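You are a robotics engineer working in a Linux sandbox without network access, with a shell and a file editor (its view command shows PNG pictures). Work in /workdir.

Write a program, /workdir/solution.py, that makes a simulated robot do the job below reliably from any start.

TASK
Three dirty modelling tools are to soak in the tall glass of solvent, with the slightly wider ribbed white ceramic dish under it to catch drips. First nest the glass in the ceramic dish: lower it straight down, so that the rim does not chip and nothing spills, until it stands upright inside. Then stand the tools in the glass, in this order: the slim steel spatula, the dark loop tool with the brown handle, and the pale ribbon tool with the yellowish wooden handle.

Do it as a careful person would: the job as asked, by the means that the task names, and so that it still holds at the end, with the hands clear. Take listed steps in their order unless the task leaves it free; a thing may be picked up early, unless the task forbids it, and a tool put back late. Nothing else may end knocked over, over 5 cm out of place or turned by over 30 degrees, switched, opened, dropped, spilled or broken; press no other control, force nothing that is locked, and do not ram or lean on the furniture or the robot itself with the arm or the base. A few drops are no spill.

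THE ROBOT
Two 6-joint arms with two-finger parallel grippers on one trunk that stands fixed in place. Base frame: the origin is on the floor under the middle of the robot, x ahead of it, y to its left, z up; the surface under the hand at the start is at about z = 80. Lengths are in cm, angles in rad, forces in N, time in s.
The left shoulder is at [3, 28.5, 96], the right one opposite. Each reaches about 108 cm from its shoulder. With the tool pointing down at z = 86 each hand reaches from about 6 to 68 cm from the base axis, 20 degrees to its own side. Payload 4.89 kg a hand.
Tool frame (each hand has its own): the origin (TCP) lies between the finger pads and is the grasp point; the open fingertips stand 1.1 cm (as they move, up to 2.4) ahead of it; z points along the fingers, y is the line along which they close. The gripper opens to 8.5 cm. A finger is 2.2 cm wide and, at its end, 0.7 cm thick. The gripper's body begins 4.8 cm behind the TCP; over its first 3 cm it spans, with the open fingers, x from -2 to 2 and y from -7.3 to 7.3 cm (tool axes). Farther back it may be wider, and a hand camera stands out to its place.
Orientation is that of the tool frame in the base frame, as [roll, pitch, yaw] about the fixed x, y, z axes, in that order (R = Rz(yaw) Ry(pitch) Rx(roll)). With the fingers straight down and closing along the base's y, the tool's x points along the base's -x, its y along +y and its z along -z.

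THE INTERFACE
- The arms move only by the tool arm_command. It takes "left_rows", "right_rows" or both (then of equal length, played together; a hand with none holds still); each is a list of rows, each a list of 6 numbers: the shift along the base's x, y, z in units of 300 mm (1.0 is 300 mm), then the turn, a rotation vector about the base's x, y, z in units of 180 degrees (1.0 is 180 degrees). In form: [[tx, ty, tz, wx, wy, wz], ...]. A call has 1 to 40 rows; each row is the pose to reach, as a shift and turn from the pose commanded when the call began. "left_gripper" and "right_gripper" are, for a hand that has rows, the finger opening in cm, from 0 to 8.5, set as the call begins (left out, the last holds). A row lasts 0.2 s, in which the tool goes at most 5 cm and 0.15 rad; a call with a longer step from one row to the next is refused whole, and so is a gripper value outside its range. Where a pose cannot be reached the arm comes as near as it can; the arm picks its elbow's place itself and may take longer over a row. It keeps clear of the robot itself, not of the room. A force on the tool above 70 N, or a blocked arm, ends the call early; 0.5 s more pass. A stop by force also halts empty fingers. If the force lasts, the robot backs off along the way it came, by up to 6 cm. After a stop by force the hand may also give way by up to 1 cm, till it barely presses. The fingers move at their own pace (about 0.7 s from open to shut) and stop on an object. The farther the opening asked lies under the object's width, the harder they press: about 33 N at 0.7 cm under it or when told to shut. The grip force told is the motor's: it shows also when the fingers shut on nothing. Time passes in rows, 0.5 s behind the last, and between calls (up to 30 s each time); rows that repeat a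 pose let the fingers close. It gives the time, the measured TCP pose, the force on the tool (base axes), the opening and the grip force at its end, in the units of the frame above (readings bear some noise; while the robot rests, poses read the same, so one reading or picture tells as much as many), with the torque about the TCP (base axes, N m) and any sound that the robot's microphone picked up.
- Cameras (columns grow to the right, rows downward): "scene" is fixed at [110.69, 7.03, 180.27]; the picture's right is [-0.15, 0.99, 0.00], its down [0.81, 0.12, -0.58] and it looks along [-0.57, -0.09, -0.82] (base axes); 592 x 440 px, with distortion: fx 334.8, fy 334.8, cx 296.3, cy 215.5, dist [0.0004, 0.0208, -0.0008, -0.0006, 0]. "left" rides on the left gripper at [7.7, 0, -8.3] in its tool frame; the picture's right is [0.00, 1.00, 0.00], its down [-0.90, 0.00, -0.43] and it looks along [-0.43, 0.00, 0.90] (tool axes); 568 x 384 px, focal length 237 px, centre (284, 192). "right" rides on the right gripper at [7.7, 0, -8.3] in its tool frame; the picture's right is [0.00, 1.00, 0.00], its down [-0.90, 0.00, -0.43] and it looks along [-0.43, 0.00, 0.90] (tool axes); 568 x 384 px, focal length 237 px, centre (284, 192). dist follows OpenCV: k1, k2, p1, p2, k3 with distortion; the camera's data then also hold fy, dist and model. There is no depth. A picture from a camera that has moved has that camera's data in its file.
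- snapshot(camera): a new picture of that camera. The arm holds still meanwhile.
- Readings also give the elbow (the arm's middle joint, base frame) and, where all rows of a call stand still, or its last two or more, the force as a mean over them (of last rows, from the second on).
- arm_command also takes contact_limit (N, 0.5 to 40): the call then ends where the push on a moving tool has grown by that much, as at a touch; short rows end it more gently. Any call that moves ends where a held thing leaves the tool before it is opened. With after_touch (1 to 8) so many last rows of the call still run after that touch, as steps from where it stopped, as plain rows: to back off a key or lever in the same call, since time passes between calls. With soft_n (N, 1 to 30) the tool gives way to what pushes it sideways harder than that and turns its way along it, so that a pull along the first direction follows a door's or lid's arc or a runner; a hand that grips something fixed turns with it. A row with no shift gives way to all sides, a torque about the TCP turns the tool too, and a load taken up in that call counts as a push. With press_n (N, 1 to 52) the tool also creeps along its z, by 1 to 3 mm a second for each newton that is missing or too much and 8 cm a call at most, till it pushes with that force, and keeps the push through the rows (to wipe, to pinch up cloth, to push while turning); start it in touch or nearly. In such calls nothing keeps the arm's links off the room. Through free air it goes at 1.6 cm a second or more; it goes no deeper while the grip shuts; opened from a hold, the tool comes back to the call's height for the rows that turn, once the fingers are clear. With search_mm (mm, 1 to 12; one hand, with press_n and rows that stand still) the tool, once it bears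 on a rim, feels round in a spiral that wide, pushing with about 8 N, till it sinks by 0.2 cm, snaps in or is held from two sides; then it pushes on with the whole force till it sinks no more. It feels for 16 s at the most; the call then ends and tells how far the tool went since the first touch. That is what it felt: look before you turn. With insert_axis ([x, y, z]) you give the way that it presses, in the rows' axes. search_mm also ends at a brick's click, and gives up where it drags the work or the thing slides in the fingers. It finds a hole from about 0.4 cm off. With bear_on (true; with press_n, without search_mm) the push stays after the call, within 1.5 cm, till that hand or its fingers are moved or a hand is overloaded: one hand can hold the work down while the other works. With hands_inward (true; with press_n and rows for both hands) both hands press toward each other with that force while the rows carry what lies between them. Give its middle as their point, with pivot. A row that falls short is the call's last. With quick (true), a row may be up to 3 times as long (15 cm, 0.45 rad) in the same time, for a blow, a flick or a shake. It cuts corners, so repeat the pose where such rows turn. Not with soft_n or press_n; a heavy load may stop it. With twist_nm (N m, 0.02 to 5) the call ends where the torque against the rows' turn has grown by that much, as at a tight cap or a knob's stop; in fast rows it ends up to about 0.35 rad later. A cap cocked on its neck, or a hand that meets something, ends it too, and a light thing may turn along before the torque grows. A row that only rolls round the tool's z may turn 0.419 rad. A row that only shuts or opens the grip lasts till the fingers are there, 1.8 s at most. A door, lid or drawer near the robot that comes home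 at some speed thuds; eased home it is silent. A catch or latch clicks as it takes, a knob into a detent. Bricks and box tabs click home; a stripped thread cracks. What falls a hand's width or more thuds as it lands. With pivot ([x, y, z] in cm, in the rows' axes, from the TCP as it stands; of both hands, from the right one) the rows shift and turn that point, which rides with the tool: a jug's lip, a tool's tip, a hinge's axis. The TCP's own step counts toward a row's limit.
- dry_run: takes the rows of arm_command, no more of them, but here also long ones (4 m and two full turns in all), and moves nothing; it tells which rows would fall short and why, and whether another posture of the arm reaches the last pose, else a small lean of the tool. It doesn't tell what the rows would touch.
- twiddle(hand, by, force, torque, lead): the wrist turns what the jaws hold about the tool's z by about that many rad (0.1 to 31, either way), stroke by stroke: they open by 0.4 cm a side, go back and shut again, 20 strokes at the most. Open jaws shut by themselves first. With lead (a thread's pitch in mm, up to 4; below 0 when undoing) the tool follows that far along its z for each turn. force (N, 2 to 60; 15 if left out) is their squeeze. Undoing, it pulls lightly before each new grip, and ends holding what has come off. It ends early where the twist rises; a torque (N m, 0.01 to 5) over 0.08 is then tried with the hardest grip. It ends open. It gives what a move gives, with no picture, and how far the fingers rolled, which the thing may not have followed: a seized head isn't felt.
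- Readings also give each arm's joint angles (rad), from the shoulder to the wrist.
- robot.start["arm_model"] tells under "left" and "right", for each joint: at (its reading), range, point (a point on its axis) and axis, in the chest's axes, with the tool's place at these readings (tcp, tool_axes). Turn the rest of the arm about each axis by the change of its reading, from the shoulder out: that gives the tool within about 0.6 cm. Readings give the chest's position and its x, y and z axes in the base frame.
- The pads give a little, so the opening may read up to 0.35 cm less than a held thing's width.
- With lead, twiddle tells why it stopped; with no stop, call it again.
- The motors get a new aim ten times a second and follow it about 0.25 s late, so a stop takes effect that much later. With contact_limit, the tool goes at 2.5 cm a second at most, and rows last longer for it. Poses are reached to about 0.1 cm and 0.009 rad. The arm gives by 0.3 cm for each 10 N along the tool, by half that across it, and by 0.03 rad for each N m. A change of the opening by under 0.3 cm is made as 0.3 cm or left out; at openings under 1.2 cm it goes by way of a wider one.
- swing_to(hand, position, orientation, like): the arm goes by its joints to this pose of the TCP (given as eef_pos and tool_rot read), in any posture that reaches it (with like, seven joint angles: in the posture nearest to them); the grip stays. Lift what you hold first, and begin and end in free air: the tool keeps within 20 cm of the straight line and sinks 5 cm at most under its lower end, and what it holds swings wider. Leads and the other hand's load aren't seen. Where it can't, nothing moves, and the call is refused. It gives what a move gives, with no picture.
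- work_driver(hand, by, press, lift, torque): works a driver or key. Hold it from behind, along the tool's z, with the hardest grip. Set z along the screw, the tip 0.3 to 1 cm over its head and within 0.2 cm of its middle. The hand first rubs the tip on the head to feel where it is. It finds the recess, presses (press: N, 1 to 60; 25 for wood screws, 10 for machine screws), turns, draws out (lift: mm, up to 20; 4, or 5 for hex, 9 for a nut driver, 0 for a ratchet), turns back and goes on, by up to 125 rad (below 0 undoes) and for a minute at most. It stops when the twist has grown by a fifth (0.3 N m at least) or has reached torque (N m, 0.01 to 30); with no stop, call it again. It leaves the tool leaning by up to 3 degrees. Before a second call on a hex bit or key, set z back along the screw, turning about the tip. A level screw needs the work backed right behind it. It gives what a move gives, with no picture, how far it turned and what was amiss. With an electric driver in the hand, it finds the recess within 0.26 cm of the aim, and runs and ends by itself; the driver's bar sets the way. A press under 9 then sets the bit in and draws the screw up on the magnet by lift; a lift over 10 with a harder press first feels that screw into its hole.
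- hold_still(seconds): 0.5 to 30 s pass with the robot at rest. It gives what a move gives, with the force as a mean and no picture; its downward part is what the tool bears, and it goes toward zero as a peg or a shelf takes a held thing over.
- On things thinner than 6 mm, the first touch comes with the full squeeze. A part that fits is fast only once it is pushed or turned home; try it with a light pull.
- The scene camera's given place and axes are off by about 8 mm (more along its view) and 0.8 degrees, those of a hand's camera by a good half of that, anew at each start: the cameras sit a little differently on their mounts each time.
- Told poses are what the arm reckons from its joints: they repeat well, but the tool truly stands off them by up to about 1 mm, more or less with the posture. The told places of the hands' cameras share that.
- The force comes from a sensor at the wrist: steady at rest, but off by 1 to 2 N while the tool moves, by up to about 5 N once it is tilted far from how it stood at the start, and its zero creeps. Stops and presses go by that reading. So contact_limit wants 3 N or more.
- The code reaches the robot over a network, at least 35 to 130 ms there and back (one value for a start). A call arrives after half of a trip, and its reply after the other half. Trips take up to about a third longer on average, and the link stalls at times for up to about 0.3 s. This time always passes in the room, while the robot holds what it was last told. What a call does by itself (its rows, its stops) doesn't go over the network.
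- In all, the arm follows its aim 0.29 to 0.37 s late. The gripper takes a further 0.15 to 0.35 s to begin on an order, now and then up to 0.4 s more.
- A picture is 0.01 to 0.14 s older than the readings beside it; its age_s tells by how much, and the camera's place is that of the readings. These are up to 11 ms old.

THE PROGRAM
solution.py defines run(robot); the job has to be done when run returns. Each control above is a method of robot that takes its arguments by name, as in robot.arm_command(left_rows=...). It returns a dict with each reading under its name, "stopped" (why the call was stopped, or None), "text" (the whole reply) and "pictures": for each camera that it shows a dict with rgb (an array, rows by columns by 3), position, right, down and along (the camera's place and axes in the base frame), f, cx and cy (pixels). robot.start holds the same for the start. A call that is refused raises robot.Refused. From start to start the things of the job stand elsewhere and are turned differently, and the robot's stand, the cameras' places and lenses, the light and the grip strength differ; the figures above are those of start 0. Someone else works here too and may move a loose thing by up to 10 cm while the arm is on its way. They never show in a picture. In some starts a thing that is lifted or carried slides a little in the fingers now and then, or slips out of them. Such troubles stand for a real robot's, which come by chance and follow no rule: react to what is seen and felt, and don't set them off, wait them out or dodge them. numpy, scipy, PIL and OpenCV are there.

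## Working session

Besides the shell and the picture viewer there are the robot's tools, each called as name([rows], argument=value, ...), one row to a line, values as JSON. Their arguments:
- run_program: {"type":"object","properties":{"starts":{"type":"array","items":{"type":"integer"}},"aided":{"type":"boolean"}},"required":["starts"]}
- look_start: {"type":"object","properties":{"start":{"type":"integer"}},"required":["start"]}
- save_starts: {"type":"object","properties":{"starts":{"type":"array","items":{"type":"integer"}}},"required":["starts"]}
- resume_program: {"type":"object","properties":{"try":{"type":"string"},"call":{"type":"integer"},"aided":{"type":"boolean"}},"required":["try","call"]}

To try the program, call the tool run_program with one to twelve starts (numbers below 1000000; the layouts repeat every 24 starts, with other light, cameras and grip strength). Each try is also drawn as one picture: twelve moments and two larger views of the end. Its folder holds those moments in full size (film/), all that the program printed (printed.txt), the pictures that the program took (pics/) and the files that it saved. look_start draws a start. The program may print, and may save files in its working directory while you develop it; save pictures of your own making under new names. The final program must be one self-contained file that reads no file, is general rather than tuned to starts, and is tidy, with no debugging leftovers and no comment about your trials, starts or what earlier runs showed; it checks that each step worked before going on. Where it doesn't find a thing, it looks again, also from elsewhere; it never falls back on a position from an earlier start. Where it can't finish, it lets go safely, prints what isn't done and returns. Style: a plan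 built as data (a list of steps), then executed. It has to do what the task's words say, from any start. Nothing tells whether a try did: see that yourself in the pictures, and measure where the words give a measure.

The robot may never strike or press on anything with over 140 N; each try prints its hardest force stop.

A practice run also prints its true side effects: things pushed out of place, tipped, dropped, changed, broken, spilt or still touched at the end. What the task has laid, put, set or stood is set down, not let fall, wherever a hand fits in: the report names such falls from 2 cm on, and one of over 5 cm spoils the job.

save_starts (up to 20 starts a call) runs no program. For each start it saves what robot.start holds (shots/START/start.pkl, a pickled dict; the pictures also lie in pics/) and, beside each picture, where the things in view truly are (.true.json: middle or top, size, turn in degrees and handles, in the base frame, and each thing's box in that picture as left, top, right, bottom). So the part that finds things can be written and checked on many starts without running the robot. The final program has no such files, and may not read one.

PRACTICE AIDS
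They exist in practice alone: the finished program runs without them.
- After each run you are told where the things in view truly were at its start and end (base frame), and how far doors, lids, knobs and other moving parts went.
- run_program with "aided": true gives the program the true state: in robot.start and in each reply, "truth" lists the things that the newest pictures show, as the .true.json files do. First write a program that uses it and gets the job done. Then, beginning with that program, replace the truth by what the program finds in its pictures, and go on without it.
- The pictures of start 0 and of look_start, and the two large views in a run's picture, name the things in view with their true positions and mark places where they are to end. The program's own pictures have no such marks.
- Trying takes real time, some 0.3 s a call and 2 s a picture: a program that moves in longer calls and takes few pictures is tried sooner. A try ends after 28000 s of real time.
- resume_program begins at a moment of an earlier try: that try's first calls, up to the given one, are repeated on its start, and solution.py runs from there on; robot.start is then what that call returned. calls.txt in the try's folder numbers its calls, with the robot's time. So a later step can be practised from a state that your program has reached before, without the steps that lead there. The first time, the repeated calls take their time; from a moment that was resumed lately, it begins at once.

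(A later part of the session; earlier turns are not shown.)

```bash
cd /workdir && cat src/c_cam.py src/d_ring.py src/e_map.py
```

```text
# ---------------------------------------------------------------- the hand cameras

CAMERA_AT = np.array([7.7, 0.0, -8.3])       # in the tool frame
CAMERA_AXES = unit([[0, 1, 0], [-0.9026, 0, -0.4305], [-0.4305, 0, 0.9026]]).T
BENCH_COLOUR = np.array([150.0, 105.0, 55.0])


class Camera:
    """What the survey learns of a hand's camera: how it sits (turn, then shift) and its colour cast."""

    def __init__(self):
        self.mount = np.zeros(6)
        self.cast = np.ones(3)


class Picture:
    """A hand camera's picture, with a mask (free) of where the robot is not in the way."""

    def __init__(self, camera, data, robot_balls):
        self.camera, self.mount = camera, camera.mount
        self.rgb = np.uint8(data["rgb"])[..., :3]
        self.told_axes = np.column_stack([data["right"], data["down"], data["along"]])
        self.told_position = np.array(data["position"], float)
        self.f, self.centre = data["f"], np.array([data["cx"], data["cy"]]) - 0.5
        self.grey = self.rgb @ np.float32([0.3, 0.5, 0.2])
        self.robot_balls = robot_balls
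        self.free = self.clear_of(robot_balls, 0.3 if self.mount.any() else 0.9)

    @property
    def axes(self):
        return self.told_axes @ turn(self.mount[:3])

    @property
    def position(self):
        return self.told_position + self.told_axes @ self.mount[3:]

    def tones(self):
        """Lightness (as a logarithm), redness and yellowness of each pixel."""
        red, green, blue = np.moveaxis(self.rgb / self.camera.cast, -1, 0)
        total = red + green + blue + 15
        return np.float32(np.stack([np.log(total), (red - green) / total, (green - blue) / total], axis=-1))

    def rays(self, pixels):
        local = (np.asarray(pixels, float) - self.centre) / self.f
        return unit(np.concatenate([local, np.ones_like(local[..., :1])], axis=-1)) @ self.axes.T

    def project(self, points):
        local = (points - self.position) @ self.axes
        return self.centre + self.f * local[..., :2] / np.maximum(local[..., 2:], 1e-3)

    def on_level(self, pixels, z):
        """Where the pixels' rays meet the height z."""
        rays = self.rays(pixels)
        reach = (z - self.position[2]) / np.minimum(rays[..., 2], -1e-3)
        return self.position + rays * reach[..., None]

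    def clear_of(self, balls, margin):
        """A mask of the pixels that show none of these balls."""
        height, width = self.grey.shape
        rays = self.rays(np.stack(np.meshgrid(np.arange(0.5, width, 2), np.arange(0.5, height, 2)), axis=-1))
        offsets, radii = balls[:, :3] - self.position, balls[:, 3] + margin
        gaps = np.linalg.norm(offsets, axis=1)
        ahead = offsets @ self.axes[:, 2] > radii
        hit = rays.astype(np.float32) @ offsets[ahead].T.astype(np.float32) > np.sqrt(gaps[ahead] ** 2 - radii[ahead] ** 2)
        return cv2.resize((~hit.any(axis=-1)).astype(np.uint8), (width, height), interpolation=cv2.INTER_NEAREST)

    def sample(self, image, points):
        """The image's values at these places in the room, and where the picture does show them."""
        pixels = self.project(points).reshape(-1, 2)
        rows = np.resize(pixels, (len(pixels) // 1024 + 1, 1024, 2)).astype(np.float32)
        values = cv2.remap(image, rows, None, cv2.INTER_LINEAR, borderMode=cv2.BORDER_REPLICATE)
        seen = cv2.remap(self.free, rows, None, cv2.INTER_NEAREST)
        shape = points.shape[:-1]
        return (values.reshape(-1, *image.shape[2:])[:len(pixels)].reshape(shape + image.shape[2:]),
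                seen.ravel()[:len(pixels)].reshape(shape) > 0)


def crossing(a, pixels_a, b, pixels_b):
    """Where the rays of two pictures pass each other, and by how many pixels they miss."""
    u, v, base = a.rays(pixels_a), b.rays(pixels_b), b.position - a.position
    normal = np.cross(u, v)
    square = np.sum(normal ** 2, axis=1) + 1e-9
    s, t = (np.sum(np.cross(base, ray) * normal, axis=1) / square for ray in (v, u))
    points = (a.position + s[:, None] * u + b.position + t[:, None] * v) / 2
    return points, a.f * (normal @ base) / np.sqrt(square) / np.maximum((s + t) / 2, 1.0)


def calibrate(pictures, cameras):
    """Refine both cameras' mounts so that rays to the same marks meet, and the table is flat."""
    sift = cv2.SIFT_create(1500, contrastThreshold=0.012, enable_precise_upscale=True)
    marks = [sift.detectAndCompute(np.uint8(255 * (p.grey / 255) ** 0.7), cv2.erode(p.free, np.ones((9, 9))))
             for p in pictures]
    pairs = []
    for (a, (keys_a, traits_a)), (b, (keys_b, traits_b)) in itertools.combinations(zip(pictures, marks), 2):
        if not 6 < np.linalg.norm(a.position - b.position) < 50 or min(len(keys_a), len(keys_b)) < 20:
            continue
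        matches = [m for m, n in cv2.BFMatcher().knnMatch(traits_a, traits_b, k=2) if m.distance < 0.75 * n.distance]
        if len(matches) < 15:
            continue
        in_a = np.array([keys_a[m.queryIdx].pt for m in matches])
        in_b = np.array([keys_b[m.trainIdx].pt for m in matches])
        points, miss = crossing(a, in_a, b, in_b)
        good = (np.abs(miss) < 9) & (points[:, 2] > TABLE_Z - 4) & (points[:, 2] < TABLE_Z + 32)
        pairs.append((a, in_a[good], b, in_b[good]))
    if sum(len(pair[1]) for pair in pairs) < 200:
        raise Failed("the survey pictures share too few marks to calibrate the cameras")

    def errors(x, on_table):
        for camera, values in zip(cameras, x.reshape(2, 6)):
            camera.mount[:] = values * np.repeat([0.01, 0.5], 3)
        points, miss = (np.concatenate(part) for part in zip(*(crossing(*pair) for pair in pairs)))
        return np.r_[miss, 1.5 * (points[on_table, 2] - TABLE_Z), 0.5 * x], points

    x, on_table = np.zeros(12), []
    for tolerance in (2.0, 0.6, 0.4):
        x = optimize.least_squares(lambda v: errors(v, on_table)[0], x, loss="cauchy", f_scale=tolerance,
                                   max_nfev=15).x
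        on_table = np.abs(errors(x, on_table)[1][:, 2] - TABLE_Z) < 0.7
    for picture in pictures:
        picture.free = picture.clear_of(picture.robot_balls, 0.3)


def balance_colours(pictures, cameras):
    """Take each camera's colour cast from how it shows the bare table in front of the robot."""
    table = level_grid((25, -40), (50, 40), 1.0, TABLE_Z)
    for camera in cameras:
        samples = [p.sample(p.rgb, table) for p in pictures if p.camera is camera]
        colours = np.float32(np.vstack([values[seen] for values, seen in samples]))
        cast = np.median(colours / (colours.sum(axis=1, keepdims=True) + 1), axis=0) / BENCH_COLOUR
        camera.cast = cast / cast.mean()


# ---------------------------------------------------------------- finding the glass and the dish

@dataclass(frozen=True)
class Vessel:
    """A round vessel, known by its rim: a dark (-1) or bright (+1) line in one colour channel."""
    name: str
    height: float
    radius: float
    rim_radius: float
    rim_flank: float
    channel: int
    polarity: int
    backdrop: float       # the rim shows only against ground that is lighter (or darker) than this
    floor: float


GLASS = Vessel("glass", 14.9, 3.2, 3.11, 0.32, 0, -1, 35, 1.3)
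DISH = Vessel("dish", 4.6, 4.5, 4.28, 0.45, 2, 1, 240, 0.8)
GLASS_BORE = 2.85
RIM_SEEN = 0.5
SPOKES = np.array([heading(a) for a in np.linspace(0, 2 * np.pi, 48, endpoint=False)])


def rim_strength(inside, on, outside):
    return np.tanh(np.clip(on - np.maximum(inside, outside), -0.05, None) / 0.2)


def rim_image(picture, vessel):
    return vessel.polarity * np.log(np.float32(picture.rgb[..., vessel.channel]) + 15)


def rim_score(picture, vessel, centres):
    """How well the picture shows a rim round each centre (0 to 1), and how much of it is in view."""
    points = np.asarray(centres)[..., None, :] + vessel.rim_radius * SPOKES
    flanks = vessel.rim_flank * unit(np.cross(np.cross(UP, SPOKES), points - picture.position))
    values, seen = picture.sample(rim_image(picture, vessel), np.array([points - flanks, points, points + flanks]))
    seen = seen.all(axis=0) & (np.maximum(values[0], values[2]) < vessel.polarity * np.log(vessel.backdrop + 15))
    strength = rim_strength(*values) * seen
    return strength.sum(axis=-1) / np.maximum(seen.sum(axis=-1), len(SPOKES) / 2), seen.mean(axis=-1)


def rim_map(picture, vessel, grid, cell):
    """rim_score for a whole level grid at once."""
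    values, seen = picture.sample(rim_image(picture, vessel), grid)
    values[~seen] = np.nan
    total, count = np.zeros((2, *values.shape), np.float32)
    for spoke in SPOKES[::2]:
        strength = rim_strength(*(
            cv2.warpAffine(values, np.float32([[1, 0, -r * spoke[1] / cell], [0, 1, -r * spoke[0] / cell]]),
                           values.shape[::-1], borderValue=np.nan)
            for r in vessel.rim_radius + vessel.rim_flank * np.array([-1, 0, 1])))
        total += np.nan_to_num(strength)
        count += np.isfinite(strength)
    return total / np.maximum(count, 20)


def fit_rim(pictures, vessel, near, free_height=False):
    """The rim's centre that suits these pictures best, and its score."""
    def score(centres):
        marks = np.array([rim_score(p, vessel, centres) for p in pictures])
        return (marks[:, 0] * marks[:, 1]).sum(axis=0) / np.maximum(marks[:, 1].sum(axis=0), 0.5)

    centre = climb(score, near, (0.15, 0.15, 0.25 * free_height))
    return centre, float(score(centre))


def find_rim(pictures, vessel, z, near=(38.0, -8.0), reach=(26.0, 52.0)):
    """The centre of the vessel's rim at height z, or None if these pictures do not show it."""
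    cell, margin = 0.15, np.add(reach, vessel.radius + 1)
    grid = level_grid(near[:2] - margin, near[:2] + margin, cell, z)
    maps = np.array([rim_map(p, vessel, grid, cell) for p in pictures])
    ranked = np.sort([cv2.dilate(m, np.ones((3, 3))) for m in maps], axis=0)
    votes = cv2.GaussianBlur(ranked[-3:].mean(axis=0), (0, 0), 1.0)
    peak = np.unravel_index(np.argmax(votes), votes.shape)
    showing = [p for p, m in zip(pictures, maps) if cv2.dilate(m, np.ones((5, 5)))[peak] > 0.7 * RIM_SEEN]
    if not showing:
        return None
    centre, score = fit_rim(showing, vessel, grid[peak])
    return centre if score > RIM_SEEN else None


# ---------------------------------------------------------------- the shape of the bench

SWEEP = np.arange(TABLE_Z - 1.5, TABLE_Z + 34, 0.5)


def sweep(picture, partners):
    """Surface points for every other pixel (NaN where unsure), from the height at which pictures agree."""
    def texture(p):
        image = np.log(cv2.GaussianBlur(p.grey, (0, 0), 0.9) + 10)
        return np.where(p.free > 0, image, np.nan).astype(np.float32)

    def mean(image):
        return cv2.sepFilter2D(image, -1, window, window)

    def lens(p):
        return np.array([[p.f, 0, p.centre[0]], [0, p.f, p.centre[1]], [0, 0, 1]]) @ p.axes.T

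    window = np.float32([1, 2, 3, 3, 3, 2, 1]) / 15
    own = texture(picture)[::2, ::2]
    own_mean = mean(own)
    own_spread = mean(own * own) - own_mean ** 2
    to_rays = np.linalg.inv(lens(picture)) @ np.diag([2, 2, 1])
    agreement = np.empty((len(partners), len(SWEEP), *own.shape), np.float32)
    for row, partner in zip(agreement, partners):
        image = texture(partner)
        for level, z in enumerate(SWEEP):
            plane = np.eye(3) + np.outer(picture.position - partner.position, UP) / (z - picture.position[2])
            warped = cv2.warpPerspective(image, lens(partner) @ plane @ to_rays, own.shape[::-1],
                                         flags=cv2.INTER_LINEAR | cv2.WARP_INVERSE_MAP, borderValue=np.nan)
            centre = mean(warped)
            spread = mean(warped * warped) - centre ** 2
            row[level] = (mean(warped * own) - centre * own_mean) / np.sqrt((spread + 5e-5) * (own_spread + 5e-5))
    agreement[np.isnan(agreement)] = 0
    agreement.sort(axis=0)
    score = agreement[-2:].mean(axis=0)
    best = np.clip(score.argmax(axis=0), 1, len(SWEEP) - 2)
    below, peak, above = (np.take_along_axis(score, best[None] + k, 0)[0] for k in (-1, 0, 1))
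    z = SWEEP[best] + 0.25 * np.clip((above - below) / np.maximum(2 * peak - above - below, 1e-4), -1, 1)
    rival = np.max([np.where(np.abs(level - z) > 2.5, layer, -1) for level, layer in zip(SWEEP, score)], axis=0)
    pixels = 2.0 * np.stack(np.meshgrid(np.arange(own.shape[1]), np.arange(own.shape[0])), axis=-1)
    points = picture.on_level(pixels, z)
    points[(peak < 0.6) | (1 - peak > 0.7 * (1 - rival)) | (picture.rays(pixels)[..., 2] > -0.45)] = np.nan
    return points


def surface_points(pictures):
    """The points on which the sweeps of several pictures agree."""
    def partners(p):
        rest = [o for o in pictures if np.linalg.norm(o.position - p.position) > 4]
        return sorted(rest, key=lambda o: np.linalg.norm(o.position - p.position))[:4]

    sweeps = [sweep(p, partners(p)) for p in pictures]
    cloud = []
    for picture, points in zip(pictures, sweeps):
        points = points[np.isfinite(points[..., 2])]
        votes = np.zeros(len(points))
        for witness, theirs in zip(pictures, sweeps):
            column, row = np.round(np.clip(witness.project(points) / 2, -1, 999)).astype(int).T
            inside = (column >= 0) & (row >= 0) & (column < theirs.shape[1]) & (row < theirs.shape[0])
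            behind = np.full(len(points), np.nan)
            behind[inside] = points[inside, 2] - theirs[row[inside], column[inside], 2]
            votes += (np.abs(behind) < 0.7) - 0.5 * (behind > 2.5)
        cloud.append(points[votes >= 2])
    return np.vstack(cloud)


class Bench:
    """What things can lie on (a height map) and how far each place is from anything solid."""

    LOW, HIGH, CELL = np.array([12.0, -75.0, 78.0]), np.array([120.0, 80.0, 122.0]), 0.5
    BERTH = 3.0           # how much more room a wary move leaves to things that stand up

    def __init__(self, cloud):
        shape = tuple(np.int32((self.HIGH - self.LOW) / self.CELL))
        counts = np.histogramdd(cloud, shape, list(zip(self.LOW, self.HIGH)))[0].astype(np.float32)
        heights = self.LOW[2] + self.CELL * (np.arange(shape[2]) + 0.5)
        self.ground, seen = self.lowest_layer(counts, heights)
        self.extent = ndimage.binary_fill_holes(cv2.morphologyEx(np.uint8(seen), cv2.MORPH_CLOSE, np.ones((25, 25))))
        above = np.float32(heights) - np.float32(self.ground[..., None])
        raised = counts * (above > 1.8)
        clumps, _ = ndimage.label(ndimage.uniform_filter(raised, 3) * 27 > 2.5, np.ones((3, 3, 3)))
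        tall = (clumps > 0) & (raised > 0)
        tall[tall] = (np.bincount(clumps[tall], raised[tall]) > 250)[clumps[tall]]
        solid = ndimage.maximum_filter1d(tall, 4, axis=2, origin=-2) | self.props(tall, above)
        to_ground, to_things = self.clearance(above > 0), self.clearance(~solid)
        self.free = [np.minimum(to_ground, to_things - berth) for berth in (0, self.BERTH)]

    @staticmethod
    def clearance(free):
        """How far each cell is from the nearest one that is not free, found layer by layer and then upward."""
        level = np.dstack([cv2.distanceTransform(np.uint8(layer), cv2.DIST_L2, cv2.DIST_MASK_PRECISE).clip(0, 40)
                           for layer in np.moveaxis(free, 2, 0)])
        rises = np.arange(-40.0, 41.0)[None, None]
        return Bench.CELL * np.sqrt(ndimage.grey_erosion(level ** 2, structure=-rises ** 2, mode="nearest"))

    @staticmethod
    def props(tall, above):
        """Room for legs too thin to be seen, under and round whatever seems to hover near the ground."""
        hovering = tall & (above > 4) & (above < 13)
        under = np.logical_or.accumulate(hovering[..., ::-1], axis=2)[..., ::-1]
        return ndimage.binary_dilation(under, cv2.getStructuringElement(cv2.MORPH_ELLIPSE, (7, 7))[..., None]) & (above < 9)

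    @staticmethod
    def lowest_layer(counts, heights):
        """The median height of the low points round each cell; gaps take after their neighbours."""
        low = np.cumsum(ndimage.uniform_filter(counts[..., heights < TABLE_Z + 10], (3, 3, 1)), axis=2)
        median = heights[0] + Bench.CELL * (np.clip(
            (low[..., -1:] / 2 - low[..., :-1]) / (np.diff(low, axis=2) + 1e-6), 0, 1).sum(axis=2) + 0.5)
        seen = ndimage.binary_opening(low[..., -1] > 0.8, np.ones((3, 3)))
        nearest = ndimage.distance_transform_edt(~seen, return_distances=False, return_indices=True)
        ground = ndimage.median_filter(median[tuple(nearest)], 7)
        return np.where(ground < TABLE_Z + 0.6, TABLE_Z, ground), seen

    def cells(self, points):
        return np.moveaxis((points - self.LOW[:points.shape[-1]]) / self.CELL - 0.5, -1, 0)

    def height(self, points):
        points = np.asarray(points)
        return ndimage.map_coordinates(self.ground, self.cells(points[..., :2].reshape(-1, 2)),
                                       order=1, mode="nearest").reshape(points.shape[:-1])

    def covers(self, points):
        return ndimage.map_coordinates(self.extent, self.cells(points[..., :2]), order=0)

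    def distance(self, points, wary=False):
        inside = np.clip(points, self.LOW, self.HIGH)
        distance = ndimage.map_coordinates(self.free[wary], self.cells(inside), order=1, mode="nearest")
        return distance - self.CELL / 2 + np.maximum(points[..., 2] - self.HIGH[2], 0)

    def in_sight(self, eye, points):
        """Whether nothing solid stands between the eye and each point."""
        toward = unit(eye - points)
        return np.all([self.distance(points + toward * reach) > 0.6 for reach in np.arange(3.0, 30.0, 2.0)], axis=0)
```

```bash
cd /workdir && cat src/f_tool.py
```

```text
# ---------------------------------------------------------------- finding the tools

@dataclass(frozen=True)
class Finish:
    """A surface's tone and its tolerances. Yellowness fades with the light; a rare finish is not seen near by."""
    tone: tuple
    tolerance: tuple
    fading: float = 0.0
    rare: bool = False

    def match(self, tones):
        off = tones - np.float32(self.tone)
        off[..., 2] -= self.fading * off[..., 0]
        off /= np.float32(self.tolerance)
        return 1 / (1 + 0.25 * np.einsum("...k,...k", off, off) ** 2)


@dataclass(frozen=True)
class Part:
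    """A stretch of a tool, measured from its butt. With a weight below 0 it must not look like this."""
    start: float
    length: int
    radius: float
    finish: Finish
    weight: float


@dataclass(frozen=True)
class Tool:
    name: str
    length: float
    handle: float         # its length
    parts: tuple
    sure: float           # a score that no other thing reaches
    grips: tuple          # where it may be held, from the butt, best first
    lean: float           # the hand's best lean for that, in degrees
    widths: tuple         # least and greatest opening while it is held
    release: float        # the opening that lets it go
    tip_radius: float
    two_ended: bool = False
    blurred_parts: tuple = ()         # how it looks from afar, where that differs
    wire: tuple = ()                  # the corners of a flat wire loop: from the butt, off the axis
    held_parts: tuple = ()            # its outline where it hangs from the hand, in any light

    @property
    def standing_parts(self):
        """The outline of its upper end where it stands in the glass."""
        radius = self.parts[0].radius
        return Part(0.1, 3, radius, ANY, 0.5), Part(3.1, 4, radius, ANY, 0.5), Part(-1.4, 1, radius, ANY, -0.7)


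ANY = Finish((5.5, 0.2, 0.2), (9, 9, 9))
STEEL = Finish((5.8, 0.08, 0.08), (9, 0.08, 0.08), rare=True)
BROWN = Finish((5.05, 0.45, 0.115), (0.65, 0.11, 0.042), 0.05, rare=True)
BLURRED_BROWN = Finish((4.95, 0.47, 0.17), (0.5, 0.07, 0.05), rare=True)
PALE_WOOD = Finish((5.85, 0.31, 0.26), (1.0, 0.065, 0.05))
DULL_METAL = Finish((5.5, 0.22, 0.18), (1.1, 0.2, 0.1))
FERRULE = Finish((4.7, 0.35, 0.18), (0.9, 0.18, 0.1))
DARK = Finish((4.0, 0.4, 0.1), (0.9, 0.4, 0.2))

SPATULA = Tool(
    "steel spatula", 16.0, 16.0,
    (Part(0.0, 5, 0.25, STEEL, 0.3), Part(5.0, 6, 0.25, STEEL, 0.4), Part(11.0, 5, 0.25, STEEL, 0.3),
     Part(-1.2, 1, 0.25, STEEL, -0.6), Part(16.2, 1, 0.25, STEEL, -0.6)),
    sure=0.62, grips=(5.0, 4.3), lean=56, widths=(0.2, 0.9), release=1.25, tip_radius=0.45, two_ended=True,
    held_parts=(Part(6.0, 6, 0.25, ANY, 0.3), Part(12.0, 3, 0.3, ANY, 0.3), Part(14.9, 1, 0.25, ANY, 0.4),
                Part(16.1, 1, 0.25, ANY, -0.8)))
LOOP_TOOL = Tool(
    "dark loop tool", 11.1, 7.05,
    (Part(0.05, 3, 0.42, BROWN, 0.35), Part(3.05, 4, 0.42, BROWN, 0.4), Part(7.4, 1, 0.17, DULL_METAL, 0.25),
     Part(-1.2, 1, 0.42, BROWN, -0.7), Part(9.0, 1, 0.42, BROWN, -0.7), Part(11.3, 2, 0.2, ANY, -0.4)),
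    sure=0.44, grips=(1.4, 1.9), lean=66, widths=(0.35, 1.2), release=1.35, tip_radius=0.9,
    blurred_parts=(Part(0.05, 3, 0.42, BLURRED_BROWN, 0.45), Part(3.05, 4, 0.42, BLURRED_BROWN, 0.55),
                   Part(-1.2, 1, 0.42, BLURRED_BROWN, -0.7), Part(8.6, 1, 0.42, BLURRED_BROWN, -0.7)),
    held_parts=(Part(3.0, 3, 0.42, DARK, 0.35), Part(6.0, 1, 0.42, DARK, 0.45), Part(7.3, 1, 0.17, ANY, 0.2),
                Part(7.2, 1, 0.42, DARK, -0.8), Part(9.7, 2, 0.42, ANY, -0.5)),
    wire=((9.7, 0.3), (10.7, 0.85), (11.0, 0.6), (11.0, -0.6), (10.7, -0.85), (9.7, -0.3)))
RIBBON_TOOL = Tool(
    "pale ribbon tool", 15.9, 12.5,
    (Part(0.3, 7, 0.63, PALE_WOOD, 0.35), Part(7.5, 5, 0.46, PALE_WOOD, 0.3), Part(12.7, 2, 0.3, FERRULE, 0.35),
     Part(-1.1, 1, 0.6, PALE_WOOD, -0.2), Part(11.4, 1, 0.3, FERRULE, -0.6), Part(15.4, 1, 0.3, FERRULE, -0.5)),
    sure=0.53, grips=(2.0, 3.0, 4.0), lean=54, widths=(0.45, 1.7), release=1.9, tip_radius=0.4,
    held_parts=(Part(4.5, 4, 0.6, ANY, 0.3), Part(8.5, 4, 0.45, ANY, 0.3), Part(13.6, 1, 0.3, DARK, 0.4),
                Part(14.8, 1, 0.3, DARK, -0.6), Part(16.0, 1, 0.3, ANY, -0.5)))

TONE_STEPS = np.float32([0.15, 0.03, 0.03])       # differences in tone that just catch the eye
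USUAL_LIGHT, DEEP_SHADE = 5.8, 4.6
TOP_CELL = 0.2


def across(radius):
    """Where to sample across a rod: the ground near by, its flank, three places on it, and so on out."""
    half = np.array([0.5 * radius, radius + 0.25, radius + 1.1])
    return np.r_[-half[::-1], 0.0, half]


def rod_evidence(tones, finish):
    """How much seven tones taken across a rod (first axis) look like one, from 0 to 1."""
    left, on, right = tones[1], (tones[2] + tones[3] + tones[4]) / 3, tones[5]
    offset, span = (on - left) / TONE_STEPS, (right - left) / TONE_STEPS
    share = np.clip(np.einsum("...k,...k", offset, span) / (np.einsum("...k,...k", span, span) + 1e-3), 0, 1)
    offset -= share[..., None] * span
    contrast = np.einsum("...k,...k", offset, offset) ** 0.75
    evidence = contrast / (contrast + 2.0)
    if not finish.rare:
        return evidence * finish.match(on)
    alike = [finish.match(tone) for tone in (tones[0], *tones[2:5], tones[6])]
    return (evidence * (alike[1] + 2 * alike[2] + alike[3]) / 4
            * (1 - np.maximum(alike[0], alike[4]) + 0.55 * np.minimum(alike[0], alike[4])))


def tool_score(parts, evidences):
    score = 1.0
    for part, evidence in zip(parts, evidences):
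        score = score * ((evidence + 0.02) ** part.weight if part.weight > 0 else 1 + part.weight * evidence)
    return score


@dataclass(frozen=True)
class Rod:
    """Where a tool is: its butt, the direction from there to its tip, and how well that was seen."""
    tool: Tool
    butt: np.ndarray
    axis: np.ndarray
    score: float = 0.0

    def at(self, distance):
        return self.butt + np.multiply.outer(distance, self.axis)

    @property
    def middle(self):
        return self.at(self.tool.length / 2)

    @property
    def tip(self):
        return self.at(self.tool.length)

    def reversed(self):
        """The tool the other way round, with its handle where it was."""
        return replace(self, butt=self.at(self.tool.handle), axis=-self.axis)

    def carried(self, p, R):
        """From a hand's frame into the room."""
        return replace(self, butt=p + R @ self.butt, axis=R @ self.axis)

    def seen_from(self, p, R):
        """From the room into a hand's frame."""
        return replace(self, butt=(self.butt - p) @ R, axis=self.axis @ R)

    def balls(self, count=16):
        stations = np.linspace(0.3, self.tool.length - self.tool.tip_radius, count)
        solid = [part for part in self.tool.parts if part.weight > 0]
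        radii = np.interp(stations, [part.start + part.length / 2 for part in solid], [part.radius for part in solid])
        return np.column_stack([self.at(stations), np.r_[radii[:-1], self.tool.tip_radius]])


def rod_scores(pictures, tool, butts, axes, parts=()):
    """How well the pictures show the tool (or these parts for it) at each of these places, from 0 to 1."""
    parts = parts or tool.parts
    sums, counts = np.zeros((2, len(parts), len(butts)))
    for picture in pictures:
        sides = unit(np.cross(axes, butts + axes * tool.length / 2 - picture.position))[:, None, None]
        for index, part in enumerate(parts):
            stations = part.start + np.arange(part.length)[:, None] + [0.17, 0.5, 0.83]
            line = butts[:, None, None] + stations[..., None] * axes[:, None, None]
            tones, seen = picture.sample(picture.tones, line + np.multiply.outer(across(part.radius), sides))
            tones = tones.mean(axis=3)
            seen = seen[1:-1].all(axis=(0, 3)) & (tones[..., 0].max(axis=0) > DEEP_SHADE)
            weights = np.where(seen, 1.0, 0.25)
            evidence = np.where(seen, rod_evidence(tones, part.finish), 0.15)
            sums[index] += np.sum(weights * evidence, axis=1)
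            counts[index] += weights.sum(axis=1)
    return tool_score(parts, sums / counts)


def fit_rod(pictures, rod, side, pivot, steps, parts=()):
    """Refine a rod. The steps: along it, toward side, across both, and turns about pivot toward the last two."""
    frame = aimed(rod.axis, side).T[[2, 0, 1]]

    def places(x):
        axes = unit(rod.axis + x[:, 3:] @ frame[1:])
        return rod.at(pivot) + x[:, :3] @ frame - pivot * axes, axes

    def score(x):
        return rod_scores(pictures, rod.tool, *places(x), parts)

    best = climb(score, np.zeros(5), steps)[None]
    butts, axes = places(best)
    return Rod(rod.tool, butts[0], axes[0], float(score(best)[0]))


def laid_on(bench, rod):
    """The rod, given from above, resting on the ground under it."""
    stations = np.linspace(0, rod.tool.length, 16)
    slope, level = np.polyfit(stations, bench.height(rod.at(stations)), 1)
    return replace(rod, butt=np.r_[rod.butt[:2], level + 0.35], axis=unit(np.r_[unit(rod.axis[:2]), slope]))


def top_view(pictures, bench, low, high):
    """The pictures blended into one view from straight above, and the place of each of its cells."""
    grid = level_grid(low, high, TOP_CELL)
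    grid[..., 2] = bench.height(grid) + 0.35
    total, weights = np.zeros(grid.shape, np.float32), np.zeros(grid.shape[:2], np.float32)
    for picture in pictures:
        tones, seen = picture.sample(picture.tones, grid)
        coarse = grid[2::5, 2::5]
        offsets = picture.position - coarse
        sharpness = bench.in_sight(picture.position, coarse) * (offsets[..., 2] / np.sum(offsets ** 2, axis=-1)) ** 4
        weight = cv2.resize(np.float32(1e6 * sharpness), seen.shape[::-1]) * seen
        weight *= cv2.blur(np.float32(weight > 0), (15, 15)) ** 4
        lit = np.float32(seen & (tones[..., 0] > DEEP_SHADE))
        tones[..., 0] -= cv2.blur((tones[..., 0] - USUAL_LIGHT) * lit, (61, 61)) / (cv2.blur(lit, (61, 61)) + 0.2)
        total += tones * weight[..., None]
        weights += weight
    roughness = cv2.morphologyEx(np.float32(grid[..., 2]), cv2.MORPH_GRADIENT, np.ones((7, 7)))
    usable = (weights > 1e-3) & (roughness < 1.8) & bench.covers(grid)
    return np.where(usable[..., None], total / (weights[..., None] + 1e-9), np.nan).astype(np.float32), grid


def distinct(rods, count):
    """The best rods, without those that repeat a better one."""
    kept = []
    for rod in sorted(rods, key=lambda rod: -rod.score):
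        if all(np.linalg.norm(rod.at(3.5) - better.at(3.5)) > 3 and np.linalg.norm(rod.middle - better.middle) > 3
               for better in kept):
            kept.append(rod)
    return kept[:count]


def shifted(image, right, down):
    """The image as seen so many cm farther right and down."""
    return cv2.warpAffine(image, np.float32([[1, 0, -right / TOP_CELL], [0, 1, -down / TOP_CELL]]), image.shape[1::-1])


def lying_candidates(view, grid, tool, count, blurred):
    """The likeliest places of the tool in a top view, best first."""
    parts = blurred and tool.blurred_parts or tool.parts
    middle, found = np.array(view.shape[1::-1]) / 2, []
    for azimuth in np.radians(np.arange(0, 180, 2.5)):
        axes = np.column_stack([heading(azimuth)[1::-1], heading(azimuth + np.pi / 2)[1::-1]])
        size = np.int32(2 * middle @ np.abs(axes))
        to_view = np.column_stack([axes, middle - axes @ size / 2])
        turned = cv2.warpAffine(view, to_view, size, flags=cv2.INTER_LINEAR | cv2.WARP_INVERSE_MAP,
                                borderValue=(np.nan,) * 3)
        turned = cv2.filter2D(turned, -1, np.full((1, round(1 / TOP_CELL)), TOP_CELL))
        pieces = {key: np.nan_to_num(rod_evidence([shifted(turned, 0, w) for w in across(key[0])], key[1]))
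                  for key in {(part.radius, part.finish) for part in parts}}
        for way in (1,) if tool.two_ended else (1, -1):
            score = tool_score(parts, [
                shifted(cv2.blur(pieces[part.radius, part.finish], (round(part.length / TOP_CELL) - 4, 1)),
                        way * (part.start + part.length / 2), 0) for part in parts])
            for _ in range(count):
                _, best, _, (column, row) = cv2.minMaxLoc(score)
                cv2.circle(score, (column, row), round(3 / TOP_CELL), 0, -1)
                butt = grid[0, 0] + TOP_CELL * np.r_[(to_view @ [column, row, 1])[::-1], 0]
                found.append(Rod(tool, butt, way * heading(azimuth), best))
    return distinct(found, count)


def supported(bench, tool, butts, axes):
    """How believable it is that the tool rests there, neither sunk into the ground nor floating, from 0 to 1."""
    points = butts[:, None] + np.linspace(0, tool.length, 6)[:, None] * axes[:, None]
    ground = bench.height(points[:, :, None] + 3.0 * SPOKES[::6])
    sunk = (ground.min(axis=-1) - points[..., 2]).max(axis=-1)
    afloat = (points[..., 2] - ground.max(axis=-1)).min(axis=-1) - 0.9
    return 1 / (1 + np.maximum(0, np.maximum(sunk, afloat)) ** 2)


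def in_depth(pictures, bench, picture, rod):
    """Slide a rod's ends along one picture's rays to where all the pictures agree best."""
    heights = np.arange(TABLE_Z + 0.3, TABLE_Z + 9.5, 0.3)
    butts, tips = (picture.on_level(picture.project(end), z.ravel())
                   for end, z in zip((rod.butt, rod.tip), np.meshgrid(heights, heights)))
    axes = unit(tips - butts)
    butts = (butts + tips - axes * rod.tool.length) / 2
    scores = rod_scores(pictures, rod.tool, butts, axes) * supported(bench, rod.tool, butts, axes)
    best = np.argmax(scores - 0.1 * np.abs(axes[:, 2]))
    return Rod(rod.tool, butts[best], axes[best], scores[best])


def spotted(pictures, bench, tool, centre, reach):
    """Likely places of a tool round centre, on the table or on what stands there, each seen in one picture."""
    low, high = centre[:2] - reach, centre[:2] + reach
    ground = bench.height(level_grid(low, high, 1.0))
    raised = ground > TABLE_Z + 3
    levels = [np.median(ground[part]) + 0.4 for part in (raised, ~raised) if part.mean() > 0.03]
    rods = []
    for picture, level in itertools.product(pictures, levels):
        grid = level_grid(low, high, TOP_CELL, level)
        tones, seen = picture.sample(picture.tones, grid)
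        tones[~seen] = np.nan
        blurred = np.linalg.norm(picture.position - centre) > 30
        rods += [in_depth(pictures, bench, picture, rod) for rod in lying_candidates(tones, grid, tool, 2, blurred)]
    return rods


def wire_score(pictures, rod):
    """How well the pictures show the tool's wire loop at the rod's tip, however it is rolled, from 0 to 1."""
    frame, corners = aimed(rod.axis, UP).T, np.array(rod.tool.wire)
    starts, ends = corners[:-1:2], corners[1::2]
    marks = starts + np.linspace(0, 1, 5)[:, None, None] * (ends - starts)

    def score(x):
        spread = np.cos(x[:, 3:]) * frame[1] + np.sin(x[:, 3:]) * frame[0]
        planes = np.stack(np.broadcast_arrays(rod.axis, spread), axis=1)[:, None]
        points = (rod.butt + x[:, :3] @ frame)[:, None, None] + marks @ planes
        total = 0
        for picture in pictures:
            flanks = 0.22 * unit(np.cross((ends - starts) @ planes, points - picture.position))
            tones, seen = picture.sample(picture.tones, np.array([points - flanks, points, points + flanks]))
            left, on, right = tones[..., 0]
            ridge = np.maximum(on - np.maximum(left, right), np.minimum(left, right) - on)
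            total = total + (np.tanh(np.maximum(ridge, 0) / 0.12) * seen.all(axis=0)).mean(axis=1)
        return np.prod(total / len(pictures) + 0.02, axis=1) ** (1 / len(starts))

    return float(score(climb(score, np.zeros(4), (0.1, 0.1, 0.12, 0.12))[None])[0])


def refined(pictures, rod):
    """The rod fitted in all its freedoms, whichever way round suits the pictures better."""
    def fit(start):
        found = fit_rod(pictures, start, np.cross(UP, start.axis), 4.0, (0.25, 0.15, 0.2, 0.025, 0.035))
        return replace(found, score=found.score * (0.5 + wire_score(pictures, found))) if rod.tool.wire else found

    rod = fit(rod)
    return rod if rod.tool.two_ended else max(rod, fit(rod.reversed()), key=lambda option: option.score)


def standing_in(pictures, rim, tools):
    """The places of these tools in the glass, each with its tip on the floor and its shaft by the wall."""
    depth = GLASS.height - GLASS.floor
    tips = level_grid((-2.4, -2.4), (2.5, 2.5), 0.6, -depth).reshape(-1, 3)
    tips = tips[np.linalg.norm(tips[:, :2], axis=1) < GLASS_BORE - 0.3]
    found = {}
    for tool in sorted(tools, key=lambda tool: -tool.parts[0].radius):
        rests = (GLASS_BORE - tool.parts[0].radius) * SPOKES + UP * min(0.0, tool.length - 0.3 - depth)
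        axes = unit(tips[:, None] - rests).reshape(-1, 3)
        butts = rim + np.repeat(tips, len(rests), axis=0) - tool.length * axes
        scores = rod_scores(pictures, tool, butts, axes, tool.standing_parts)
        for rod in found.values():
            apart = np.linalg.norm(np.cross((butts + np.multiply.outer([1, 5], axes)) - rod.butt, rod.axis), axis=-1)
            scores *= apart.mean(axis=0) > rod.tool.parts[0].radius + tool.parts[0].radius
        best = np.argmax(scores)
        found[tool] = fit_rod(pictures, Rod(tool, butts[best], axes[best]), heading(0), 2.0,
                              (0.15, 0.1, 0.1, 0.015, 0.015), tool.standing_parts)
    return found


def in_fingers(pictures, held, grip, p, R):
    """A held rod (in the hand's frame) as the pictures show it, in case it has slid or swung in the fingers."""
    slides, swings = (part.reshape(-1, 1) for part in np.meshgrid(np.arange(-2, 2.1, 0.2), np.arange(-1.3, 0.4, 0.02)))
    axes = turn(swings * [0, 1, 0]) @ held.axis
    butts = held.at(grip) + (slides - grip) * axes
    scores = rod_scores(pictures, held.tool, p + butts @ R.T, axes @ R.T, held.tool.held_parts)
    best = np.argmax(scores * (0.75 + 0.25 / (1 + slides ** 2 + (swings / 0.1) ** 2)).ravel())
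    rod = Rod(held.tool, butts[best], axes[best]).carried(p, R)
    return fit_rod(pictures, rod, R[:, 1], grip, (0, 0.05, 0, 0.01, 0), held.tool.held_parts).seen_from(p, R)
```

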